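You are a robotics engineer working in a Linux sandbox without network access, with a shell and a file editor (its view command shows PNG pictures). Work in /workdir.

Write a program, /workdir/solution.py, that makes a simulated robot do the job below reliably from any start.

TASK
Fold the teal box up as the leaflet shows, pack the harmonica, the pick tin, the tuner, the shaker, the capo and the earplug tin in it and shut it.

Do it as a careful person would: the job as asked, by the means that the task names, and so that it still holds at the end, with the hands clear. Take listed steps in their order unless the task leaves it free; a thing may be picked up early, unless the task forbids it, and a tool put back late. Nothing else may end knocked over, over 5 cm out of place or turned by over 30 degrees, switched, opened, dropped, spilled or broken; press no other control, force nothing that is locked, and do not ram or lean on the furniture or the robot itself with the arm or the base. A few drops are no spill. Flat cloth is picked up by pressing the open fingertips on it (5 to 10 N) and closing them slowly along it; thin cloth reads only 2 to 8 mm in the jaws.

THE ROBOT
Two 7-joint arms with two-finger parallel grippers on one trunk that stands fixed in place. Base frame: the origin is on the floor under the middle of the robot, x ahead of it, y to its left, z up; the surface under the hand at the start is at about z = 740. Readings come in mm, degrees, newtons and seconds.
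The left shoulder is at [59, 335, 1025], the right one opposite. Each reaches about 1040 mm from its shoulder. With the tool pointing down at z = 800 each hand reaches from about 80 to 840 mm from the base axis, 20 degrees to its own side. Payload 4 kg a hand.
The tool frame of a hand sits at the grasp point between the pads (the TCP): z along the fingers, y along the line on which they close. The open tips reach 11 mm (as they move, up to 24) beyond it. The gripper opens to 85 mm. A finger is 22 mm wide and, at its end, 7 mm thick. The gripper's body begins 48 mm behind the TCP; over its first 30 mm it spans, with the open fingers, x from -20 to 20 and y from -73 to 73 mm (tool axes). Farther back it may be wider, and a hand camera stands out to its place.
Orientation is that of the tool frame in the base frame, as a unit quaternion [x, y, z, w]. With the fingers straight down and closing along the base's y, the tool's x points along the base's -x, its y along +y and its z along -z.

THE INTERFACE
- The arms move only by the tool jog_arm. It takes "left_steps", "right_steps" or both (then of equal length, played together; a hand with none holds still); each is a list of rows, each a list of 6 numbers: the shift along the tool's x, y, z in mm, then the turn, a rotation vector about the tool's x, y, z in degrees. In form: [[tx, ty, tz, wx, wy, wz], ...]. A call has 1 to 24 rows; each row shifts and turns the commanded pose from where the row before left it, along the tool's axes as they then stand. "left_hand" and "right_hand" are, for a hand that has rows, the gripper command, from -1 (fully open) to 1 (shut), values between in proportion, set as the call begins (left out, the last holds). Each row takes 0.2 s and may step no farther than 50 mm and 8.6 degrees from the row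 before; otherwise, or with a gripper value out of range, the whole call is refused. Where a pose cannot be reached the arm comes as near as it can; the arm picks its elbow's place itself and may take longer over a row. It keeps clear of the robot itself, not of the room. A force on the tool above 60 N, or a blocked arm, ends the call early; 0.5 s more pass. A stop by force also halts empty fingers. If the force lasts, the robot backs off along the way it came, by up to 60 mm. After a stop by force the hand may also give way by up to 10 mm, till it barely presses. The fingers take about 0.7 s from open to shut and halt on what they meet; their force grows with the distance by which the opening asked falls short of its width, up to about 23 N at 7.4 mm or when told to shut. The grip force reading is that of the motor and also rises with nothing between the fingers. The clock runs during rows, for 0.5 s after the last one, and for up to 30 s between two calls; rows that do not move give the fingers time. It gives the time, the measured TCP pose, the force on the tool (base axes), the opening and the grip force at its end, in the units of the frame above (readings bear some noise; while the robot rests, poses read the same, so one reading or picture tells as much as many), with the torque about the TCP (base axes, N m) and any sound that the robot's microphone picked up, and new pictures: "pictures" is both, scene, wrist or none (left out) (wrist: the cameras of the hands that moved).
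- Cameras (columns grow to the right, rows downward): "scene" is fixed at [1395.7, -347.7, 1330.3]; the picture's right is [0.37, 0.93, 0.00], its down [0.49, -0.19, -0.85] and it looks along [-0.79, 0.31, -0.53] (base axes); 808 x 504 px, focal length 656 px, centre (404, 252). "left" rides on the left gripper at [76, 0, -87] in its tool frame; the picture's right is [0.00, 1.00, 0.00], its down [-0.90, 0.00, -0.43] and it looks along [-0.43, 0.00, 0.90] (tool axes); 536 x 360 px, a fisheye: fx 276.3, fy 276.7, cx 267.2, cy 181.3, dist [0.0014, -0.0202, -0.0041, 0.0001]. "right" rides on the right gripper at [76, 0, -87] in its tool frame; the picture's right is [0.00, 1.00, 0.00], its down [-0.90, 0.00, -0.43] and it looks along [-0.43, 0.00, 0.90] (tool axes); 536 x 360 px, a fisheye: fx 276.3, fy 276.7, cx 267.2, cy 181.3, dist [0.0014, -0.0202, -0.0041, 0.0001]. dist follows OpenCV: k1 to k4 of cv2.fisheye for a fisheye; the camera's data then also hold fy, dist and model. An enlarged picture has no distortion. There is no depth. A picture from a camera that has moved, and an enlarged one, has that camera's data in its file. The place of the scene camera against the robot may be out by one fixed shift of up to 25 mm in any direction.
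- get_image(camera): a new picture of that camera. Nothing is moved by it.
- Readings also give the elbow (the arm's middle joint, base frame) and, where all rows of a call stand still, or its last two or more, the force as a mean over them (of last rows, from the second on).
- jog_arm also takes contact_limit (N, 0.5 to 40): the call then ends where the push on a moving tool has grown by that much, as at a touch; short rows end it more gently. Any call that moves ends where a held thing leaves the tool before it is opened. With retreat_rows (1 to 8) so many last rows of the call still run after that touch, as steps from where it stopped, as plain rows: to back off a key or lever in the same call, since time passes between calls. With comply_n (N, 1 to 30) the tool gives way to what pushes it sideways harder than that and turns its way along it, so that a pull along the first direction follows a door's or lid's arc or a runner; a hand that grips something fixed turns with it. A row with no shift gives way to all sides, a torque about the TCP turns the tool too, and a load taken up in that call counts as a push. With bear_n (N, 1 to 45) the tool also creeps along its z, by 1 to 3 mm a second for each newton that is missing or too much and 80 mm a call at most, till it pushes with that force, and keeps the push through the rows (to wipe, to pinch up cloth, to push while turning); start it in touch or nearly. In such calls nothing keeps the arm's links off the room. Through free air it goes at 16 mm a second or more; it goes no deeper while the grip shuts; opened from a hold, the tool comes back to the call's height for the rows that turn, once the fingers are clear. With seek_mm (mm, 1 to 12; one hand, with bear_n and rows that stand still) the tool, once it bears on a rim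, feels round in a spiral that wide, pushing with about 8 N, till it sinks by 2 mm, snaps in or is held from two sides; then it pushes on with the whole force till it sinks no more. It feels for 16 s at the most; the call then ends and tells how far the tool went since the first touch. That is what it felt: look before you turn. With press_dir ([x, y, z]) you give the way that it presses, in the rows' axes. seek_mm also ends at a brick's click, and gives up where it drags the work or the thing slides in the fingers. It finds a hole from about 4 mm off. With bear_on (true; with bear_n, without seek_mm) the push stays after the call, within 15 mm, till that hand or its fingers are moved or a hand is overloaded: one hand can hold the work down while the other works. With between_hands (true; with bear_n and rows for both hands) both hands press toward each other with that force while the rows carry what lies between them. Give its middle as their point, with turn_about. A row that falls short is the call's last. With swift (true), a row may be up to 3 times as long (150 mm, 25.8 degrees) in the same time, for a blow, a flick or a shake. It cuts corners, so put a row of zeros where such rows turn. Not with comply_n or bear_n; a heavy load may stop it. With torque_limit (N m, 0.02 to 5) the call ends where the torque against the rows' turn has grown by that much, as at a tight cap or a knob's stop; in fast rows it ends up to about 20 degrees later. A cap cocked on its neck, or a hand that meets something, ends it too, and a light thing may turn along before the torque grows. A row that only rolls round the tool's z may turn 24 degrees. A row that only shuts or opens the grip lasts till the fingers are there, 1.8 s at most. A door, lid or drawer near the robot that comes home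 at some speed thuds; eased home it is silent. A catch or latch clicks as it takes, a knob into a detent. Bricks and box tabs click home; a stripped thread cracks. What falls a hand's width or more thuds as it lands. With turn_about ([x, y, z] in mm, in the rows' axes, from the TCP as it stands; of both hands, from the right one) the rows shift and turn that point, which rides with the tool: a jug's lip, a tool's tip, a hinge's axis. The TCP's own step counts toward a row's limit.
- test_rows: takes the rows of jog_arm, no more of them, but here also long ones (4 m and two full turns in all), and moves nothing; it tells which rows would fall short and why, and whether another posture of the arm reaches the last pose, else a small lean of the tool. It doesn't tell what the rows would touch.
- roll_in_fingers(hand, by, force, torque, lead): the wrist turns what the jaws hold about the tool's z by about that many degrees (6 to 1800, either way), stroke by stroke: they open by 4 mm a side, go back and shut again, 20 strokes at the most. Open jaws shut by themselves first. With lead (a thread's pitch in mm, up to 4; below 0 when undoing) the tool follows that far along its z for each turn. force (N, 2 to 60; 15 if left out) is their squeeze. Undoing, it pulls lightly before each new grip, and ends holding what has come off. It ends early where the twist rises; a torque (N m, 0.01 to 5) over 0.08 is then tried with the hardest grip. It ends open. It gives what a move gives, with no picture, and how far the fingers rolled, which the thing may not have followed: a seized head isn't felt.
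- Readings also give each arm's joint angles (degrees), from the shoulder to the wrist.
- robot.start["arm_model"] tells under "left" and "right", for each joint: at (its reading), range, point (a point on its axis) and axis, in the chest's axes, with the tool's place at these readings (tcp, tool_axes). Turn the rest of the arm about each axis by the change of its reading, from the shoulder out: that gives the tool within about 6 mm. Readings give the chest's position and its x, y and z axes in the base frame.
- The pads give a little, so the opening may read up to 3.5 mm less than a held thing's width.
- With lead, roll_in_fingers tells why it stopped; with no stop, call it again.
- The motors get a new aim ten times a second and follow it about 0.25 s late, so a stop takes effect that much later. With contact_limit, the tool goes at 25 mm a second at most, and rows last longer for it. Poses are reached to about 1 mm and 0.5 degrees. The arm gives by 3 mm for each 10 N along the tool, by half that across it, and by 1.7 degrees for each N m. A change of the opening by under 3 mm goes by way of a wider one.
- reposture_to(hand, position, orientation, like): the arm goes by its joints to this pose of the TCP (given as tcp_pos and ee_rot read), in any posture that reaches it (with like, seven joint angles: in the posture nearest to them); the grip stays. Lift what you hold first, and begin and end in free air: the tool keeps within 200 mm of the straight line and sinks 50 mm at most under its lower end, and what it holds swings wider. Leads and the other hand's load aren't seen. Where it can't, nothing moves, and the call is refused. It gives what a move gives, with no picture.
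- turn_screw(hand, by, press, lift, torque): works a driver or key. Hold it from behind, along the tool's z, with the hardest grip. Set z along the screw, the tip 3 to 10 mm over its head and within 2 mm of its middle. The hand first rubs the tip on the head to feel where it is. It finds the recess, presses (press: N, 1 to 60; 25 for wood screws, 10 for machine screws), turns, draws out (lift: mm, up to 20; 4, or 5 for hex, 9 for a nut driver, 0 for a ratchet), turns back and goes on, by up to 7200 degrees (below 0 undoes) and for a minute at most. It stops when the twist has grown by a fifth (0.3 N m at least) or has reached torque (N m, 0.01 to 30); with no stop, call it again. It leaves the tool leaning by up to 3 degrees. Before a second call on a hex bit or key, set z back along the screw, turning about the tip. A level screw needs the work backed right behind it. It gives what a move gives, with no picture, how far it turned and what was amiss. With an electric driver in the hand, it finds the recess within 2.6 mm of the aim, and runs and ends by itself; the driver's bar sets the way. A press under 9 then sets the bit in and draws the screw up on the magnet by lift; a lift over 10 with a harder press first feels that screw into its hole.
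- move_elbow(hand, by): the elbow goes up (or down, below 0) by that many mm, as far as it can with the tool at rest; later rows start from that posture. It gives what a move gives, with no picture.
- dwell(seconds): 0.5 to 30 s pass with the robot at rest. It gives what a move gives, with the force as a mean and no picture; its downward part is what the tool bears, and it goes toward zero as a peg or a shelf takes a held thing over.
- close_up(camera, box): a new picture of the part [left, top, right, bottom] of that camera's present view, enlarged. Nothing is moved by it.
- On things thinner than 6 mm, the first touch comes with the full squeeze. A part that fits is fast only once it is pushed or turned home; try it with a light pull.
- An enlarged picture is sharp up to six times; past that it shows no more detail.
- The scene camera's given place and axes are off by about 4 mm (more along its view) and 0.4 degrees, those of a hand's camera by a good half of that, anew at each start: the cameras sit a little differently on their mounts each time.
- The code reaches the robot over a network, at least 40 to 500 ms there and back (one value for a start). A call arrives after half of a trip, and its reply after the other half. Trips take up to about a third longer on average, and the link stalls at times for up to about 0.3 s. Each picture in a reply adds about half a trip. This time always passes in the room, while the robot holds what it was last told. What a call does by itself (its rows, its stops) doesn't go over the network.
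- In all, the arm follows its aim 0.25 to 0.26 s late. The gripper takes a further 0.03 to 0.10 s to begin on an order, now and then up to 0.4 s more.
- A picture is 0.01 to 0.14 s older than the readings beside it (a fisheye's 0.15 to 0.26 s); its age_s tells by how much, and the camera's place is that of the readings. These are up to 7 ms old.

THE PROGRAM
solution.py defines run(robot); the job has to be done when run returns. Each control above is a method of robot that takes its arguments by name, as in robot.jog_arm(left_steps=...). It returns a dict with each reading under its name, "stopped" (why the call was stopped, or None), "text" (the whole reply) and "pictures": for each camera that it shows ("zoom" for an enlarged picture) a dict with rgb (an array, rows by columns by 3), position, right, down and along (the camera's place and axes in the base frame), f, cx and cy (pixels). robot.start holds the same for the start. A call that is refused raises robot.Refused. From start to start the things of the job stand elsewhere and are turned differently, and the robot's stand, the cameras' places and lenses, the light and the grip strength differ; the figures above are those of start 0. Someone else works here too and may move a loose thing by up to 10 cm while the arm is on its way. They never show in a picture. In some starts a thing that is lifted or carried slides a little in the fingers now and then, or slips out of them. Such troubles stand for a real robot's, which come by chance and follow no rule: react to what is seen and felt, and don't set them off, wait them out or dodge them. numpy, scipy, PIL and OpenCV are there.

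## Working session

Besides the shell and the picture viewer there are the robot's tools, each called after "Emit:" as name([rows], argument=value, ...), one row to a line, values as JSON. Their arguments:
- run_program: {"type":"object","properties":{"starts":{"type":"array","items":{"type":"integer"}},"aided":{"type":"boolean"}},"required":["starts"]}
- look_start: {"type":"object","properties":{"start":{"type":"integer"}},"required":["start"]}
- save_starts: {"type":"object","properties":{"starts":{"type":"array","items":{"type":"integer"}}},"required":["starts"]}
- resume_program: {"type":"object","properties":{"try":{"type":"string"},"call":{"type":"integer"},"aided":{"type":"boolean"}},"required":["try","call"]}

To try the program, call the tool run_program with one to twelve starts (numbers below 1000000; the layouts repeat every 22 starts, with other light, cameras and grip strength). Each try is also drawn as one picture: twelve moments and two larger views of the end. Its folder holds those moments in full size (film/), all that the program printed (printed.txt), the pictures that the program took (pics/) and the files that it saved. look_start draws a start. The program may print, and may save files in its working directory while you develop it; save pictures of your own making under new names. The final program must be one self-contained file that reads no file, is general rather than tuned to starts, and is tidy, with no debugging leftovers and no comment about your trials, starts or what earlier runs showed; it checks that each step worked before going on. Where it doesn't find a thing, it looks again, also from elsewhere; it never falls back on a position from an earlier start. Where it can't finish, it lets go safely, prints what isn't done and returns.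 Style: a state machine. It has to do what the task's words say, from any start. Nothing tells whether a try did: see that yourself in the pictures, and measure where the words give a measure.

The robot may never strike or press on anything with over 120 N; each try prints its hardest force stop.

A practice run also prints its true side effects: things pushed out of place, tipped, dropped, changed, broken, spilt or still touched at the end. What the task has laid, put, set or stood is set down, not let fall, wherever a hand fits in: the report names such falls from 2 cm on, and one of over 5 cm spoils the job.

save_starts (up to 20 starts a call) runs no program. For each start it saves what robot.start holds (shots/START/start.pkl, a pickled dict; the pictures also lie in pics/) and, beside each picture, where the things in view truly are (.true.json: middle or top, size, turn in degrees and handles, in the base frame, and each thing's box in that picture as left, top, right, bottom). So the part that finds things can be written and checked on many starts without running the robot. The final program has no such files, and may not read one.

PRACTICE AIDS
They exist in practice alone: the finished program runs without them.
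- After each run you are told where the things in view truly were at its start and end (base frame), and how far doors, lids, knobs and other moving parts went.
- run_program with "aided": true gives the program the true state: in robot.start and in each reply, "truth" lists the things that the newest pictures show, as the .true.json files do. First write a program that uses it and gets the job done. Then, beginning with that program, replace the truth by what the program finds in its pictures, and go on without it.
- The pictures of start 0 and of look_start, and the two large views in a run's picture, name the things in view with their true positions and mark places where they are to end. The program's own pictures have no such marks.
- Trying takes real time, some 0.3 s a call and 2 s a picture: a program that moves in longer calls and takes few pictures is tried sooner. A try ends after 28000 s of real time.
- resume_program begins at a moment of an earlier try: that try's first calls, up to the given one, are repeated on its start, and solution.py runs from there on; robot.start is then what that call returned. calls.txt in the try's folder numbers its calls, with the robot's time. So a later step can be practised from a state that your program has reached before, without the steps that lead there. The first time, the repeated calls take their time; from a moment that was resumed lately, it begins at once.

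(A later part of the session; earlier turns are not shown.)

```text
truly, at the start (base frame, mm): teal box middle [622.0, 21.0, 741.0], turned 4.0 degrees; harmonica middle [346.0, 84.0, 750.0], turned 119.0 degrees; teal box inside top [622.0, 23.0, 743.0], turned 4.0 degrees; pick tin middle [312.0, -47.0, 748.0], turned -67.0 degrees; tuner middle [318.0, 294.0, 751.0], turned -128.0 degrees; shaker middle [839.0, -37.0, 750.0], turned -62.0 degrees; capo middle [749.0, 335.0, 749.0], turned 26.0 degrees; earplug tin middle [941.0, 105.0, 749.0], turned -74.0 degrees; teal box left front ear middle [509.0, -85.0, 741.0], turned to -0.0 degrees (shut 90.0, open 0.0); teal box wall top middle [631.0, -101.0, 741.0], turned to -0.0 degrees (shut 90.0, open 0.0); teal box front wall middle [629.0, -74.0, 741.0], turned to -0.0 degrees (shut 90.0, open 0.0); teal box inner wall middle [633.0, -127.0, 741.0], turned to -0.0 degrees (shut 90.0, open 0.0); teal box left side middle [502.0, 12.0, 741.0], turned to 0.0 degrees (shut 90.0, open 0.0); teal box left lid wing middle [498.0, 201.0, 741.0], turned to 0.0 degrees (shut 90.0, open 0.0); teal box left back ear middle [495.0, 107.0, 741.0], turned to 0.0 degrees (shut 90.0, open 0.0); leaflet middle [622.0, 480.0, 873.0], turned 1.0 degrees
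truly, at the end (base frame, mm): teal box middle [504.0, 2.0, 741.0], turned 0.0 degrees; teal box wall top middle [505.0, -66.0, 789.0], turned to 89.8 degrees (shut 90.0, open 0.0); teal box front wall middle [505.0, -70.0, 765.0], turned to 89.4 degrees (shut 90.0, open 0.0); teal box inner wall middle [505.0, -63.0, 765.0], turned to 89.3 degrees (shut 90.0, open 0.0); teal box lid flap middle [505.0, -58.0, 768.0], turned to 86.4 degrees (shut 90.0, open 0.0); teal box back wall middle [504.0, 75.0, 765.0], turned to 87.4 degrees (shut 90.0, open 0.0); teal box right front ear middle [572.0, -66.0, 765.0], turned to 89.6 degrees (shut 90.0, open 0.0); teal box lid middle [504.0, 9.0, 788.0], turned to 93.2 degrees (shut 90.0, open 0.0); teal box right lid wing middle [594.0, 7.0, 770.0], turned to 96.3 degrees (shut 90.0, open 0.0); teal box right side middle [601.0, 3.0, 765.0], turned to 89.3 degrees (shut 90.0, open 0.0); teal box left side middle [408.0, 1.0, 765.0], turned to 89.3 degrees (shut 90.0, open 0.0); leaflet middle [622.0, 480.0, 873.0], turned 1.0 degrees
truly, parts that move: teal box left front ear turns from 90 (shut) to 0 (open) degrees: -0 at the start, -17.8 to 156.2 on the way, 90.3 at the end; teal box wall top turns from 90 (shut) to 0 (open) degrees: -0 at the start, -1.1 to 90.5 on the way, 89.8 at the end; teal box front wall turns from 90 (shut) to 0 (open) degrees: -0 at the start, -0.1 to 90.5 on the way, 89.4 at the end; teal box inner wall turns from 90 (shut) to 0 (open) degrees: -0 at the start, -1.7 to 109.7 on the way, 89.3 at the end; teal box left side turns from 90 (shut) to 0 (open) degrees: 0 at the start, 0 to 142.5 on the way, 89.3 at the end; teal box left lid wing turns from 90 (shut) to 0 (open) degrees: 0 at the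 start, 0 to 160.2 on the way, 91.6 at the end; teal box left back ear turns from 90 (shut) to 0 (open) degrees: 0 at the start, -17.8 to 155.7 on the way, 89.4 at the end; teal box lid flap turns from 90 (shut) to 0 (open) degrees: 0 at the start, 0 to 108.5 on the way, 86.4 at the end
Trying to pack the things: the right hand fell short of its aim.
While letting go: the right hand stopped in row 6 (right hand): the arm was blocked (hand on the other arm); the commanded pose is now the measured one.
END done

start 168: the program ran to its end; ended at 1170 s after 635 calls; force stops 0; side effects: none; picture: runs/050_start168/film.png
truly, at the start (base frame, mm): teal box middle [599.0, 60.0, 741.0], turned -3.0 degrees; harmonica middle [368.0, -46.0, 750.0], turned -27.0 degrees; teal box inside top [599.0, 62.0, 743.0], turned -3.0 degrees; pick tin middle [429.0, 232.0, 748.0], turned 140.0 degrees; tuner middle [323.0, 208.0, 751.0], turned -42.0 degrees; shaker middle [822.0, -63.0, 750.0], turned 85.0 degrees; capo middle [1002.0, 127.0, 749.0], turned -38.0 degrees; earplug tin middle [798.0, 9.0, 749.0], turned 3.0 degrees; leaflet middle [635.0, 488.0, 873.0], turned 3.0 degrees; teal box inner wall middle [591.0, -88.0, 741.0], turned to 0.0 degrees (shut 90.0, open 0.0); teal box wall top middle [592.0, -62.0, 741.0], turned to -0.0 degrees (shut 90.0, open 0.0); teal box lid flap middle [614.0, 330.0, 741.0], turned to 0.0 degrees (shut 90.0, open 0.0); teal box left front ear middle [474.0, -30.0, 741.0], turned to -0.0 degrees (shut 90.0, open 0.0); teal box front wall middle [594.0, -35.0, 741.0], turned to -0.0 degrees (shut 90.0, open 0.0); teal box left lid wing middle [500.0, 254.0, 741.0], turned to 0.0 degrees (shut 90.0, open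 0.0); teal box lid middle [609.0, 245.0, 741.0], turned to -0.0 degrees (shut 90.0, open 0.0)
truly, at the end (base frame, mm): teal box middle [505.0, 3.0, 741.0], turned -3.0 degrees; teal box wall top middle [502.0, -66.0, 789.0], turned to 88.9 degrees (shut 90.0, open 0.0); teal box front wall middle [502.0, -69.0, 765.0], turned to 89.4 degrees (shut 90.0, open 0.0); teal box inner wall middle [502.0, -62.0, 766.0], turned to 90.2 degrees (shut 90.0, open 0.0); teal box lid flap middle [502.0, -57.0, 768.0], turned to 86.4 degrees (shut 90.0, open 0.0); teal box back wall middle [508.0, 75.0, 765.0], turned to 87.4 degrees (shut 90.0, open 0.0); teal box right front ear middle [569.0, -69.0, 765.0], turned to 89.6 degrees (shut 90.0, open 0.0); teal box lid middle [505.0, 10.0, 788.0], turned to 93.2 degrees (shut 90.0, open 0.0); teal box right lid wing middle [596.0, 3.0, 770.0], turned to 94.2 degrees (shut 90.0, open 0.0); teal box left side middle [408.0, 7.0, 765.0], turned to 89.3 degrees (shut 90.0, open 0.0); teal box right side middle [602.0, -2.0, 765.0], turned to 89.3 degrees (shut 90.0, open 0.0); leaflet middle [635.0, 488.0, 873.0], turned 3.0 degrees
truly, parts that move: teal box inner wall turns from 90 (shut) to 0 (open) degrees: 0 at the start, -1.7 to 113.2 on the way, 90.2 at the end; teal box wall top turns from 90 (shut) to 0 (open) degrees: -0 at the start, -1.2 to 89.7 on the way, 88.9 at the end; teal box lid flap turns from 90 (shut) to 0 (open) degrees: 0 at the start, 0 to 108.9 on the way, 86.4 at the end; teal box left front ear turns from 90 (shut) to 0 (open) degrees: -0 at the start, -24 to 155.9 on the way, 89.6 at the end; teal box front wall turns from 90 (shut) to 0 (open) degrees: -0 at the start, -0.2 to 90.5 on the way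, 89.4 at the end; teal box left lid wing turns from 90 (shut) to 0 (open) degrees: 0 at the start, 0 to 159.6 on the way, 90.7 at the end; teal box lid turns from 90 (shut) to 0 (open) degrees: -0 at the start, -0.5 to 93.2 on the way, 93.2 at the end; teal box left back ear turns from 90 (shut) to 0 (open) degrees: 0 at the start, -23.9 to 156.5 on the way, 89.4 at the end
END done

start 169: the program ran to its end; ended at 918 s after 582 calls; force stops 0; side effects: none; picture: runs/050_start169/film.png
truly, at the start (base frame, mm): teal box middle [597.0, -31.0, 741.0], turned 1.0 degrees; harmonica middle [401.0, -110.0, 750.0], turned -147.0 degrees; teal box inside top [597.0, -29.0, 743.0], turned 1.0 degrees; pick tin middle [403.0, 183.0, 748.0], turned 57.0 degrees; tuner middle [309.0, 62.0, 751.0], turned 46.0 degrees; shaker middle [915.0, -162.0, 750.0], turned -36.0 degrees; capo middle [785.0, -151.0, 749.0], turned -84.0 degrees; earplug tin middle [841.0, 172.0, 749.0], turned 46.0 degrees; teal box left front ear middle [478.0, -130.0, 741.0], turned to -0.0 degrees (shut 90.0, open 0.0); teal box inner wall middle [599.0, -180.0, 741.0], turned to 0.0 degrees (shut 90.0, open 0.0); teal box wall top middle [598.0, -153.0, 741.0], turned to -0.0 degrees (shut 90.0, open 0.0); teal box left lid wing middle [485.0, 156.0, 741.0], turned to 0.0 degrees (shut 90.0, open 0.0); leaflet middle [636.0, 386.0, 873.0], turned 0.0 degrees; teal box front wall middle [598.0, -126.0, 741.0], turned to -0.0 degrees (shut 90.0, open 0.0); teal box lid flap middle [594.0, 240.0, 741.0], turned to 0.0 degrees (shut 90.0, open 0.0); teal box lid middle [595.0, 154.0, 741.0], turned to -0.0 degrees (shut 90.0, open 0.0)
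truly, at the end (base frame, mm): teal box middle [527.0, -79.0, 741.0], turned -1.0 degrees; teal box wall top middle [526.0, -147.0, 789.0], turned to 89.4 degrees (shut 90.0, open 0.0); teal box front wall middle [526.0, -150.0, 765.0], turned to 89.4 degrees (shut 90.0, open 0.0); teal box lid flap middle [526.0, -139.0, 769.0], turned to 86.7 degrees (shut 90.0, open 0.0); teal box inner wall middle [526.0, -143.0, 765.0], turned to 89.7 degrees (shut 90.0, open 0.0); teal box back wall middle [528.0, -6.0, 765.0], turned to 87.3 degrees (shut 90.0, open 0.0); teal box right front ear middle [593.0, -148.0, 765.0], turned to 89.6 degrees (shut 90.0, open 0.0); teal box lid middle [527.0, -71.0, 788.0], turned to 92.8 degrees (shut 90.0, open 0.0); teal box right lid wing middle [618.0, -76.0, 771.0], turned to 95.1 degrees (shut 90.0, open 0.0); teal box right side middle [624.0, -80.0, 765.0], turned to 89.2 degrees (shut 90.0, open 0.0); teal box left side middle [430.0, -77.0, 765.0], turned to 89.2 degrees (shut 90.0, open 0.0); leaflet middle [636.0, 386.0, 873.0], turned 0.0 degrees
truly, parts that move: teal box left front ear turns from 90 (shut) to 0 (open) degrees: -0 at the start, -18 to 155.5 on the way, 89.6 at the end; teal box inner wall turns from 90 (shut) to 0 (open) degrees: 0 at the start, -0.5 to 109.3 on the way, 89.7 at the end; teal box wall top turns from 90 (shut) to 0 (open) degrees: -0 at the start, -0.5 to 90 on the way, 89.4 at the end; teal box left lid wing turns from 90 (shut) to 0 (open) degrees: 0 at the start, 0 to 160.1 on the way, 90.7 at the end; teal box front wall turns from 90 (shut) to 0 (open) degrees: -0 at the start, -0.1 to 90.3 on the way, 89.4 at the end; teal box lid flap turns from 90 (shut) to 0 (open) degrees: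 0 at the start, 0 to 110.5 on the way, 86.7 at the end; teal box lid turns from 90 (shut) to 0 (open) degrees: -0 at the start, -0.6 to 92.8 on the way, 92.8 at the end; teal box left back ear turns from 90 (shut) to 0 (open) degrees: 0 at the start, -18 to 157.6 on the way, 89.4 at the end
END done

start 170: the program ran to its end; ended at 950 s after 623 calls; force stops 0; side effects: none; picture: runs/050_start170/film.png
truly, at the start (base frame, mm): teal box middle [643.0, -226.0, 741.0], turned -10.0 degrees; harmonica middle [444.0, -102.0, 750.0], turned -113.0 degrees; teal box inside top [643.0, -224.0, 743.0], turned -10.0 degrees; pick tin middle [488.0, 27.0, 748.0], turned -172.0 degrees; tuner middle [372.0, 3.0, 751.0], turned -56.0 degrees; shaker middle [839.0, -528.0, 750.0], turned -47.0 degrees; capo middle [929.0, -343.0, 749.0], turned 60.0 degrees; earplug tin middle [883.0, -156.0, 749.0], turned 106.0 degrees; teal box left front ear middle [508.0, -302.0, 741.0], turned to -0.0 degrees (shut 90.0, open 0.0); teal box left lid wing middle [567.0, -22.0, 741.0], turned to 0.0 degrees (shut 90.0, open 0.0); teal box inner wall middle [618.0, -372.0, 741.0], turned to 0.0 degrees (shut 90.0, open 0.0); teal box wall top middle [622.0, -346.0, 741.0], turned to -0.0 degrees (shut 90.0, open 0.0); teal box front wall middle [627.0, -320.0, 741.0], turned to -0.0 degrees (shut 90.0, open 0.0); teal box left back ear middle [541.0, -112.0, 741.0], turned to 0.0 degrees (shut 90.0, open 0.0); teal box left side middle [525.0, -206.0, 741.0], turned to 0.0 degrees (shut 90.0, open 0.0); teal box lid flap middle [689.0, 41.0, 741.0], turned to 0.0 degrees (shut 90.0, open 0.0)
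truly, at the end (base frame, mm): teal box middle [535.0, -161.0, 741.0], turned -1.0 degrees; teal box wall top middle [534.0, -230.0, 789.0], turned to 90.0 degrees (shut 90.0, open 0.0); teal box front wall middle [534.0, -233.0, 765.0], turned to 89.4 degrees (shut 90.0, open 0.0); teal box inner wall middle [534.0, -226.0, 765.0], turned to 89.2 degrees (shut 90.0, open 0.0); teal box lid flap middle [534.0, -221.0, 768.0], turned to 86.5 degrees (shut 90.0, open 0.0); teal box back wall middle [536.0, -88.0, 765.0], turned to 87.3 degrees (shut 90.0, open 0.0); teal box right back ear middle [606.0, -94.0, 765.0], turned to 89.4 degrees (shut 90.0, open 0.0); teal box lid middle [535.0, -154.0, 788.0], turned to 93.1 degrees (shut 90.0, open 0.0); teal box right lid wing middle [625.0, -158.0, 770.0], turned to 95.1 degrees (shut 90.0, open 0.0); teal box right side middle [632.0, -163.0, 765.0], turned to 89.3 degrees (shut 90.0, open 0.0); teal box left side middle [438.0, -160.0, 765.0], turned to 89.3 degrees (shut 90.0, open 0.0); leaflet middle [932.0, 116.0, 873.0], turned -46.0 degrees
truly, parts that move: teal box left front ear turns from 90 (shut) to 0 (open) degrees: -0 at the start, -20.7 to 156.7 on the way, 89.6 at the end; teal box left lid wing turns from 90 (shut) to 0 (open) degrees: 0 at the start, 0 to 160.7 on the way, 91.8 at the end; teal box inner wall turns from 90 (shut) to 0 (open) degrees: 0 at the start, 0 to 108.5 on the way, 89.2 at the end; teal box wall top turns from 90 (shut) to 0 (open) degrees: -0 at the start, -0 to 90.8 on the way, 90 at the end; teal box front wall turns from 90 (shut) to 0 (open) degrees: -0 at the start, -0.2 to 90.5 on the way, 89.4 at the end; teal box left back ear turns from 90 (shut) to 0 (open)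 degrees: 0 at the start, -20.7 to 156.3 on the way, 89.4 at the end; teal box left side turns from 90 (shut) to 0 (open) degrees: 0 at the start, 0 to 143.5 on the way, 89.3 at the end; teal box lid flap turns from 90 (shut) to 0 (open) degrees: 0 at the start, 0 to 105.6 on the way, 86.5 at the end
END done

start 171: the program ran to its end; ended at 1129 s after 631 calls; force stops 0; side effects: none; picture: runs/050_start171/film.png
truly, at the start (base frame, mm): teal box middle [605.0, -15.0, 741.0], turned -12.0 degrees; harmonica middle [389.0, -132.0, 750.0], turned 62.0 degrees; teal box inside top [605.0, -13.0, 743.0], turned -12.0 degrees; pick tin middle [310.0, -48.0, 748.0], turned 1.0 degrees; tuner middle [384.0, 137.0, 751.0], turned -14.0 degrees; shaker middle [972.0, 161.0, 750.0], turned -118.0 degrees; capo middle [883.0, 173.0, 749.0], turned 72.0 degrees; earplug tin middle [870.0, -5.0, 749.0], turned 19.0 degrees; leaflet middle [624.0, 378.0, 873.0], turned -1.0 degrees; teal box left lid wing middle [537.0, 192.0, 741.0], turned to 0.0 degrees (shut 90.0, open 0.0); teal box left front ear middle [467.0, -85.0, 741.0], turned to -0.0 degrees (shut 90.0, open 0.0); teal box left back ear middle [507.0, 103.0, 741.0], turned to 0.0 degrees (shut 90.0, open 0.0); teal box lid flap middle [662.0, 250.0, 741.0], turned to 0.0 degrees (shut 90.0, open 0.0); teal box lid middle [644.0, 166.0, 741.0], turned to -0.0 degrees (shut 90.0, open 0.0); teal box inner wall middle [573.0, -160.0, 741.0], turned to 0.0 degrees (shut 90.0, open 0.0); teal box wall top middle [579.0, -134.0, 741.0], turned to -0.0 degrees (shut 90.0, open 0.0)
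truly, at the end (base frame, mm): teal box middle [536.0, -87.0, 741.0], turned -2.0 degrees; teal box wall top middle [534.0, -156.0, 789.0], turned to 90.5 degrees (shut 90.0, open 0.0); teal box front wall middle [533.0, -159.0, 765.0], turned to 89.4 degrees (shut 90.0, open 0.0); teal box inner wall middle [534.0, -152.0, 765.0], turned to 88.7 degrees (shut 90.0, open 0.0); teal box lid flap middle [534.0, -147.0, 768.0], turned to 86.4 degrees (shut 90.0, open 0.0); teal box back wall middle [539.0, -15.0, 765.0], turned to 87.4 degrees (shut 90.0, open 0.0); teal box right front ear middle [601.0, -158.0, 765.0], turned to 89.6 degrees (shut 90.0, open 0.0); teal box lid middle [536.0, -80.0, 788.0], turned to 93.2 degrees (shut 90.0, open 0.0); teal box right lid wing middle [627.0, -86.0, 770.0], turned to 95.3 degrees (shut 90.0, open 0.0); teal box left side middle [439.0, -84.0, 765.0], turned to 89.3 degrees (shut 90.0, open 0.0); teal box right side middle [633.0, -91.0, 765.0], turned to 89.3 degrees (shut 90.0, open 0.0); leaflet middle [624.0, 378.0, 873.0], turned -1.0 degrees
truly, parts that move: teal box left lid wing turns from 90 (shut) to 0 (open) degrees: 0 at the start, 0 to 159.5 on the way, 90.2 at the end; teal box left front ear turns from 90 (shut) to 0 (open) degrees: -0 at the start, -21.5 to 154.3 on the way, 89.6 at the end; teal box left back ear turns from 90 (shut) to 0 (open) degrees: 0 at the start, -21.5 to 153.3 on the way, 89.4 at the end; teal box lid flap turns from 90 (shut) to 0 (open) degrees: 0 at the start, 0 to 101.6 on the way, 86.4 at the end; teal box lid turns from 90 (shut) to 0 (open) degrees: -0 at the start, -0.5 to 93.2 on the way, 93.2 at the end; teal box inner wall turns from 90 (shut) to 0 (open) degrees: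 0 at the start, -0.8 to 108.6 on the way, 88.7 at the end; teal box wall top turns from 90 (shut) to 0 (open) degrees: -0 at the start, -0.3 to 95.6 on the way, 90.5 at the end; teal box back wall turns from 90 (shut) to 0 (open) degrees: -0 at the start, -0.2 to 90.2 on the way, 87.4 at the end
END done

start 172: the program ran to its end; ended at 920 s after 570 calls; force stops 0; side effects: none; picture: runs/050_start172/film.png
truly, at the start (base frame, mm): teal box middle [557.0, -62.0, 741.0], turned -3.0 degrees; harmonica middle [372.0, -41.0, 750.0], turned -104.0 degrees; teal box inside top [558.0, -60.0, 743.0], turned -3.0 degrees; pick tin middle [318.0, 99.0, 748.0], turned 35.0 degrees; tuner middle [295.0, -132.0, 751.0], turned 33.0 degrees; shaker middle [763.0, -50.0, 750.0], turned 158.0 degrees; capo middle [811.0, 105.0, 749.0], turned -2.0 degrees; earplug tin middle [945.0, -66.0, 749.0], turned -115.0 degrees; teal box inner wall middle [549.0, -210.0, 741.0], turned to -0.0 degrees (shut 90.0, open 0.0); teal box wall top middle [551.0, -184.0, 741.0], turned to -0.0 degrees (shut 90.0, open 0.0); leaflet middle [573.0, 376.0, 873.0], turned 0.0 degrees; teal box front wall middle [552.0, -157.0, 741.0], turned to -0.0 degrees (shut 90.0, open 0.0); teal box left front ear middle [432.0, -153.0, 741.0], turned to -0.0 degrees (shut 90.0, open 0.0); teal box lid flap middle [572.0, 208.0, 741.0], turned to 0.0 degrees (shut 90.0, open 0.0); teal box left lid wing middle [458.0, 132.0, 741.0], turned to 0.0 degrees (shut 90.0, open 0.0); teal box lid middle [568.0, 123.0, 741.0], turned to -0.0 degrees (shut 90.0, open 0.0)
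truly, at the end (base frame, mm): teal box middle [538.0, -91.0, 741.0], turned -2.0 degrees; teal box wall top middle [536.0, -159.0, 789.0], turned to 89.7 degrees (shut 90.0, open 0.0); teal box front wall middle [535.0, -163.0, 765.0], turned to 89.4 degrees (shut 90.0, open 0.0); teal box inner wall middle [536.0, -155.0, 765.0], turned to 89.5 degrees (shut 90.0, open 0.0); teal box lid flap middle [536.0, -151.0, 768.0], turned to 86.5 degrees (shut 90.0, open 0.0); teal box back wall middle [541.0, -18.0, 765.0], turned to 87.3 degrees (shut 90.0, open 0.0); teal box right back ear middle [611.0, -25.0, 765.0], turned to 89.4 degrees (shut 90.0, open 0.0); teal box lid middle [538.0, -84.0, 788.0], turned to 93.1 degrees (shut 90.0, open 0.0); teal box right lid wing middle [628.0, -90.0, 770.0], turned to 95.2 degrees (shut 90.0, open 0.0); teal box left lid wing middle [447.0, -83.0, 770.0], turned to 91.0 degrees (shut 90.0, open 0.0); teal box right side middle [635.0, -94.0, 765.0], turned to 89.3 degrees (shut 90.0, open 0.0); teal box left side middle [441.0, -87.0, 765.0], turned to 89.3 degrees (shut 90.0, open 0.0); leaflet middle [573.0, 376.0, 873.0], turned 0.0 degrees
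truly, parts that move: teal box inner wall turns from 90 (shut) to 0 (open) degrees: -0 at the start, -1.2 to 110.6 on the way, 89.5 at the end; teal box wall top turns from 90 (shut) to 0 (open) degrees: -0 at the start, -0.7 to 90.2 on the way, 89.7 at the end; teal box front wall turns from 90 (shut) to 0 (open) degrees: -0 at the start, -0.2 to 90.5 on the way, 89.4 at the end; teal box left front ear turns from 90 (shut) to 0 (open) degrees: -0 at the start, -21.2 to 156.6 on the way, 89.6 at the end; teal box lid flap turns from 90 (shut) to 0 (open) degrees: 0 at the start, 0 to 104.4 on the way, 86.5 at the end; teal box left lid wing turns from 90 (shut) to 0 (open) degrees: 0 at the start, 0 to 160.3 on the way, 91 at the end; teal box lid turns from 90 (shut) to 0 (open) degrees: -0 at the start, -0.4 to 93.1 on the way, 93.1 at the end; teal box left back ear turns from 90 (shut) to 0 (open) degrees: 0 at the start, -21.2 to 154.8 on the way, 89.4 at the end
END done

start 173: the program ran to its end; ended at 1068 s after 602 calls; force stops 0; side effects: none; picture: runs/050_start173/film.png
truly, at the start (base frame, mm): teal box middle [569.0, -30.0, 741.0], turned -14.0 degrees; harmonica middle [315.0, -121.0, 750.0], turned -10.0 degrees; teal box inside top [569.0, -28.0, 743.0], turned -14.0 degrees; pick tin middle [335.0, 191.0, 748.0], turned 82.0 degrees; tuner middle [329.0, 73.0, 751.0], turned -8.0 degrees; shaker middle [753.0, -117.0, 750.0], turned 168.0 degrees; capo middle [846.0, -171.0, 749.0], turned -92.0 degrees; earplug tin middle [778.0, -187.0, 749.0], turned 123.0 degrees; teal box inner wall middle [533.0, -174.0, 741.0], turned to 0.0 degrees (shut 90.0, open 0.0); leaflet middle [565.0, 384.0, 873.0], turned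 0.0 degrees; teal box wall top middle [540.0, -148.0, 741.0], turned to -0.0 degrees (shut 90.0, open 0.0); teal box left lid wing middle [507.0, 179.0, 741.0], turned to 0.0 degrees (shut 90.0, open 0.0); teal box front wall middle [546.0, -122.0, 741.0], turned to -0.0 degrees (shut 90.0, open 0.0); teal box left front ear middle [429.0, -96.0, 741.0], turned to -0.0 degrees (shut 90.0, open 0.0); teal box left back ear middle [475.0, 91.0, 741.0], turned to 0.0 degrees (shut 90.0, open 0.0); teal box lid middle [613.0, 150.0, 741.0], turned to -0.0 degrees (shut 90.0, open 0.0)
truly, at the end (base frame, mm): teal box middle [537.0, -77.0, 741.0], turned -5.0 degrees; pick tin middle [592.0, -103.0, 751.0], turned 85.0 degrees; teal box wall top middle [531.0, -146.0, 788.0], turned to 90.8 degrees (shut 90.0, open 0.0); teal box front wall middle [531.0, -149.0, 765.0], turned to 89.4 degrees (shut 90.0, open 0.0); teal box lid flap middle [532.0, -137.0, 769.0], turned to 86.9 degrees (shut 90.0, open 0.0); teal box back wall middle [543.0, -5.0, 765.0], turned to 87.3 degrees (shut 90.0, open 0.0); teal box inner wall middle [531.0, -142.0, 765.0], turned to 88.4 degrees (shut 90.0, open 0.0); teal box right front ear middle [598.0, -151.0, 765.0], turned to 89.6 degrees (shut 90.0, open 0.0); teal box lid middle [537.0, -70.0, 789.0], turned to 92.6 degrees (shut 90.0, open 0.0); teal box right lid wing middle [627.0, -81.0, 771.0], turned to 95.5 degrees (shut 90.0, open 0.0); teal box right side middle [633.0, -85.0, 765.0], turned to 89.4 degrees (shut 90.0, open 0.0); teal box left side middle [440.0, -69.0, 765.0], turned to 89.4 degrees (shut 90.0, open 0.0); leaflet middle [565.0, 384.0, 873.0], turned 0.0 degrees
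truly, parts that move: teal box inner wall turns from 90 (shut) to 0 (open) degrees: 0 at the start, 0 to 109 on the way, 88.4 at the end; teal box wall top turns from 90 (shut) to 0 (open) degrees: -0 at the start, -0 to 94.7 on the way, 90.8 at the end; teal box left lid wing turns from 90 (shut) to 0 (open) degrees: 0 at the start, 0 to 160.5 on the way, 90.6 at the end; teal box front wall turns from 90 (shut) to 0 (open) degrees: -0 at the start, -0.1 to 90.5 on the way, 89.4 at the end; teal box left front ear turns from 90 (shut) to 0 (open) degrees: -0 at the start, -22.3 to 156.9 on the way, 89.6 at the end; teal box left back ear turns from 90 (shut) to 0 (open) degrees: 0 at the start, -22.3 to 156 on the way, 89.4 at the end; teal box lid turns from 90 (shut) to 0 (open) degrees: -0 at the start, -0.5 to 92.6 on the way, 92.6 at the end; teal box lid flap turns from 90 (shut) to 0 (open) degrees: 0 at the start, 0 to 104.4 on the way, 86.9 at the end
Trying to pack the things: the right hand stopped in row 8 (right hand): the held thing left the tool; the commanded pose is now the measured one.
END done

start 174: the program ran to its end; ended at 995 s after 648 calls; force stops 0; side effects: none; picture: runs/050_start174/film.png
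truly, at the start (base frame, mm): teal box middle [638.0, -26.0, 741.0], turned 7.0 degrees; harmonica middle [354.0, -148.0, 750.0], turned -60.0 degrees; teal box inside top [638.0, -24.0, 743.0], turned 7.0 degrees; pick tin middle [416.0, -6.0, 748.0], turned -67.0 degrees; tuner middle [293.0, -18.0, 751.0], turned -180.0 degrees; shaker middle [922.0, -41.0, 750.0], turned -173.0 degrees; capo middle [898.0, 99.0, 749.0], turned 112.0 degrees; earplug tin middle [985.0, 68.0, 749.0], turned -12.0 degrees; leaflet middle [630.0, 386.0, 873.0], turned 0.0 degrees; teal box left lid wing middle [508.0, 149.0, 741.0], turned to 0.0 degrees (shut 90.0, open 0.0); teal box lid flap middle [608.0, 243.0, 741.0], turned to 0.0 degrees (shut 90.0, open 0.0); teal box lid middle [617.0, 158.0, 741.0], turned to -0.0 degrees (shut 90.0, open 0.0); teal box left back ear middle [508.0, 55.0, 741.0], turned to 0.0 degrees (shut 90.0, open 0.0); teal box left front ear middle [530.0, -136.0, 741.0], turned to -0.0 degrees (shut 90.0, open 0.0); teal box back wall middle [627.0, 69.0, 741.0], turned to -0.0 degrees (shut 90.0, open 0.0); teal box inner wall middle [655.0, -173.0, 741.0], turned to 0.0 degrees (shut 90.0, open 0.0)
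truly, at the end (base frame, mm): teal box middle [542.0, -88.0, 741.0], turned 2.0 degrees; pick tin middle [601.0, -110.0, 751.0], turned -88.0 degrees; teal box wall top middle [544.0, -157.0, 789.0], turned to 87.3 degrees (shut 90.0, open 0.0); teal box front wall middle [544.0, -160.0, 765.0], turned to 89.4 degrees (shut 90.0, open 0.0); teal box lid flap middle [544.0, -149.0, 770.0], turned to 87.1 degrees (shut 90.0, open 0.0); teal box inner wall middle [544.0, -153.0, 766.0], turned to 91.8 degrees (shut 90.0, open 0.0); teal box back wall middle [540.0, -16.0, 765.0], turned to 87.3 degrees (shut 90.0, open 0.0); teal box right front ear middle [612.0, -155.0, 765.0], turned to 89.6 degrees (shut 90.0, open 0.0); teal box lid middle [542.0, -81.0, 789.0], turned to 92.5 degrees (shut 90.0, open 0.0); teal box right lid wing middle [632.0, -81.0, 771.0], turned to 94.8 degrees (shut 90.0, open 0.0); teal box right side middle [639.0, -85.0, 765.0], turned to 89.2 degrees (shut 90.0, open 0.0); teal box left side middle [445.0, -92.0, 765.0], turned to 89.2 degrees (shut 90.0, open 0.0); leaflet middle [630.0, 386.0, 873.0], turned 0.0 degrees
truly, parts that move: teal box left lid wing turns from 90 (shut) to 0 (open) degrees: 0 at the start, 0 to 162.7 on the way, 92 at the end; teal box lid flap turns from 90 (shut) to 0 (open) degrees: 0 at the start, 0 to 105.4 on the way, 87.1 at the end; teal box lid turns from 90 (shut) to 0 (open) degrees: -0 at the start, -0.6 to 92.5 on the way, 92.5 at the end; teal box left back ear turns from 90 (shut) to 0 (open) degrees: 0 at the start, -8.2 to 155.2 on the way, 89.4 at the end; teal box left front ear turns from 90 (shut) to 0 (open) degrees: -0 at the start, -8.2 to 155.6 on the way, 90.3 at the end; teal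 box back wall turns from 90 (shut) to 0 (open) degrees: -0 at the start, -0.2 to 90.5 on the way, 87.3 at the end; teal box inner wall turns from 90 (shut) to 0 (open) degrees: 0 at the start, -0.1 to 115.8 on the way, 91.8 at the end; teal box right lid wing turns from 90 (shut) to 0 (open) degrees: 0 at the start, 0 to 171.9 on the way, 94.8 at the end
Trying to pack the things: the tuner met something on its way down.
END done

start 175: the program ran to its end; ended at 944 s after 597 calls; force stops 0; side effects: none; picture: runs/050_start175/film.png
truly, at the start (base frame, mm): teal box middle [596.0, -74.0, 741.0], turned -2.0 degrees; harmonica middle [404.0, -174.0, 750.0], turned -13.0 degrees; teal box inside top [597.0, -72.0, 743.0], turned -2.0 degrees; pick tin middle [406.0, -12.0, 748.0], turned 119.0 degrees; tuner middle [304.0, -135.0, 751.0], turned -66.0 degrees; shaker middle [856.0, -95.0, 750.0], turned -12.0 degrees; capo middle [809.0, 38.0, 749.0], turned 106.0 degrees; earplug tin middle [892.0, 62.0, 749.0], turned 32.0 degrees; teal box left front ear middle [473.0, -167.0, 741.0], turned to -0.0 degrees (shut 90.0, open 0.0); teal box inner wall middle [590.0, -223.0, 741.0], turned to -0.0 degrees (shut 90.0, open 0.0); teal box wall top middle [592.0, -196.0, 741.0], turned to -0.0 degrees (shut 90.0, open 0.0); teal box front wall middle [593.0, -169.0, 741.0], turned to -0.0 degrees (shut 90.0, open 0.0); teal box left side middle [476.0, -69.0, 741.0], turned to 0.0 degrees (shut 90.0, open 0.0); leaflet middle [570.0, 391.0, 873.0], turned -2.0 degrees; teal box left lid wing middle [494.0, 118.0, 741.0], turned to 0.0 degrees (shut 90.0, open 0.0); teal box lid flap middle [607.0, 196.0, 741.0], turned to 0.0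 degrees (shut 90.0, open 0.0)
truly, at the end (base frame, mm): teal box middle [538.0, -87.0, 741.0], turned -1.0 degrees; pick tin middle [595.0, -112.0, 751.0], turned 89.0 degrees; teal box wall top middle [537.0, -155.0, 789.0], turned to 89.2 degrees (shut 90.0, open 0.0); teal box front wall middle [537.0, -159.0, 765.0], turned to 89.4 degrees (shut 90.0, open 0.0); teal box lid flap middle [538.0, -147.0, 769.0], turned to 86.9 degrees (shut 90.0, open 0.0); teal box inner wall middle [537.0, -151.0, 766.0], turned to 90.0 degrees (shut 90.0, open 0.0); teal box back wall middle [539.0, -14.0, 765.0], turned to 87.3 degrees (shut 90.0, open 0.0); teal box right front ear middle [605.0, -156.0, 765.0], turned to 89.6 degrees (shut 90.0, open 0.0); teal box right back ear middle [610.0, -19.0, 765.0], turned to 89.4 degrees (shut 90.0, open 0.0); teal box lid middle [538.0, -80.0, 789.0], turned to 92.6 degrees (shut 90.0, open 0.0); teal box right lid wing middle [629.0, -84.0, 771.0], turned to 94.1 degrees (shut 90.0, open 0.0); teal box right side middle [635.0, -88.0, 765.0], turned to 89.2 degrees (shut 90.0, open 0.0); teal box left side middle [441.0, -85.0, 765.0], turned to 89.2 degrees (shut 90.0, open 0.0); leaflet middle [570.0, 391.0, 873.0], turned -2.0 degrees
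truly, parts that move: teal box left front ear turns from 90 (shut) to 0 (open) degrees: -0 at the start, -18 to 155.7 on the way, 89.6 at the end; teal box inner wall turns from 90 (shut) to 0 (open) degrees: -0 at the start, -0.2 to 110 on the way, 90 at the end; teal box wall top turns from 90 (shut) to 0 (open) degrees: -0 at the start, -0 to 89.7 on the way, 89.2 at the end; teal box front wall turns from 90 (shut) to 0 (open) degrees: -0 at the start, -0.1 to 90.5 on the way, 89.4 at the end; teal box left side turns from 90 (shut) to 0 (open) degrees: 0 at the start, 0 to 142.6 on the way, 89.2 at the end; teal box left lid wing turns from 90 (shut) to 0 (open) degrees: 0 at the start, 0 to 160.4 on the way, 90.3 at the end; teal box lid flap turns from 90 (shut) to 0 (open) degrees: 0 at the start, 0 to 102.5 on the way, 86.9 at the end; teal box lid turns from 90 (shut) to 0 (open) degrees: -0 at the start, -0.7 to 92.6 on the way, 92.6 at the end
END done
```

```bash
cd /workdir; wc -l src/*.py
```

```text
  105 src/a_base.py
  102 src/b_view.py
  291 src/c_box.py
  187 src/d_things.py
  196 src/e_arm.py
   89 src/f_plan.py
  126 src/g_cell.py
  100 src/h_find.py
  281 src/i_handle.py
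  252 src/j_fold.py
   98 src/k_shut.py
   54 src/l_machine.py
 1881 total
```

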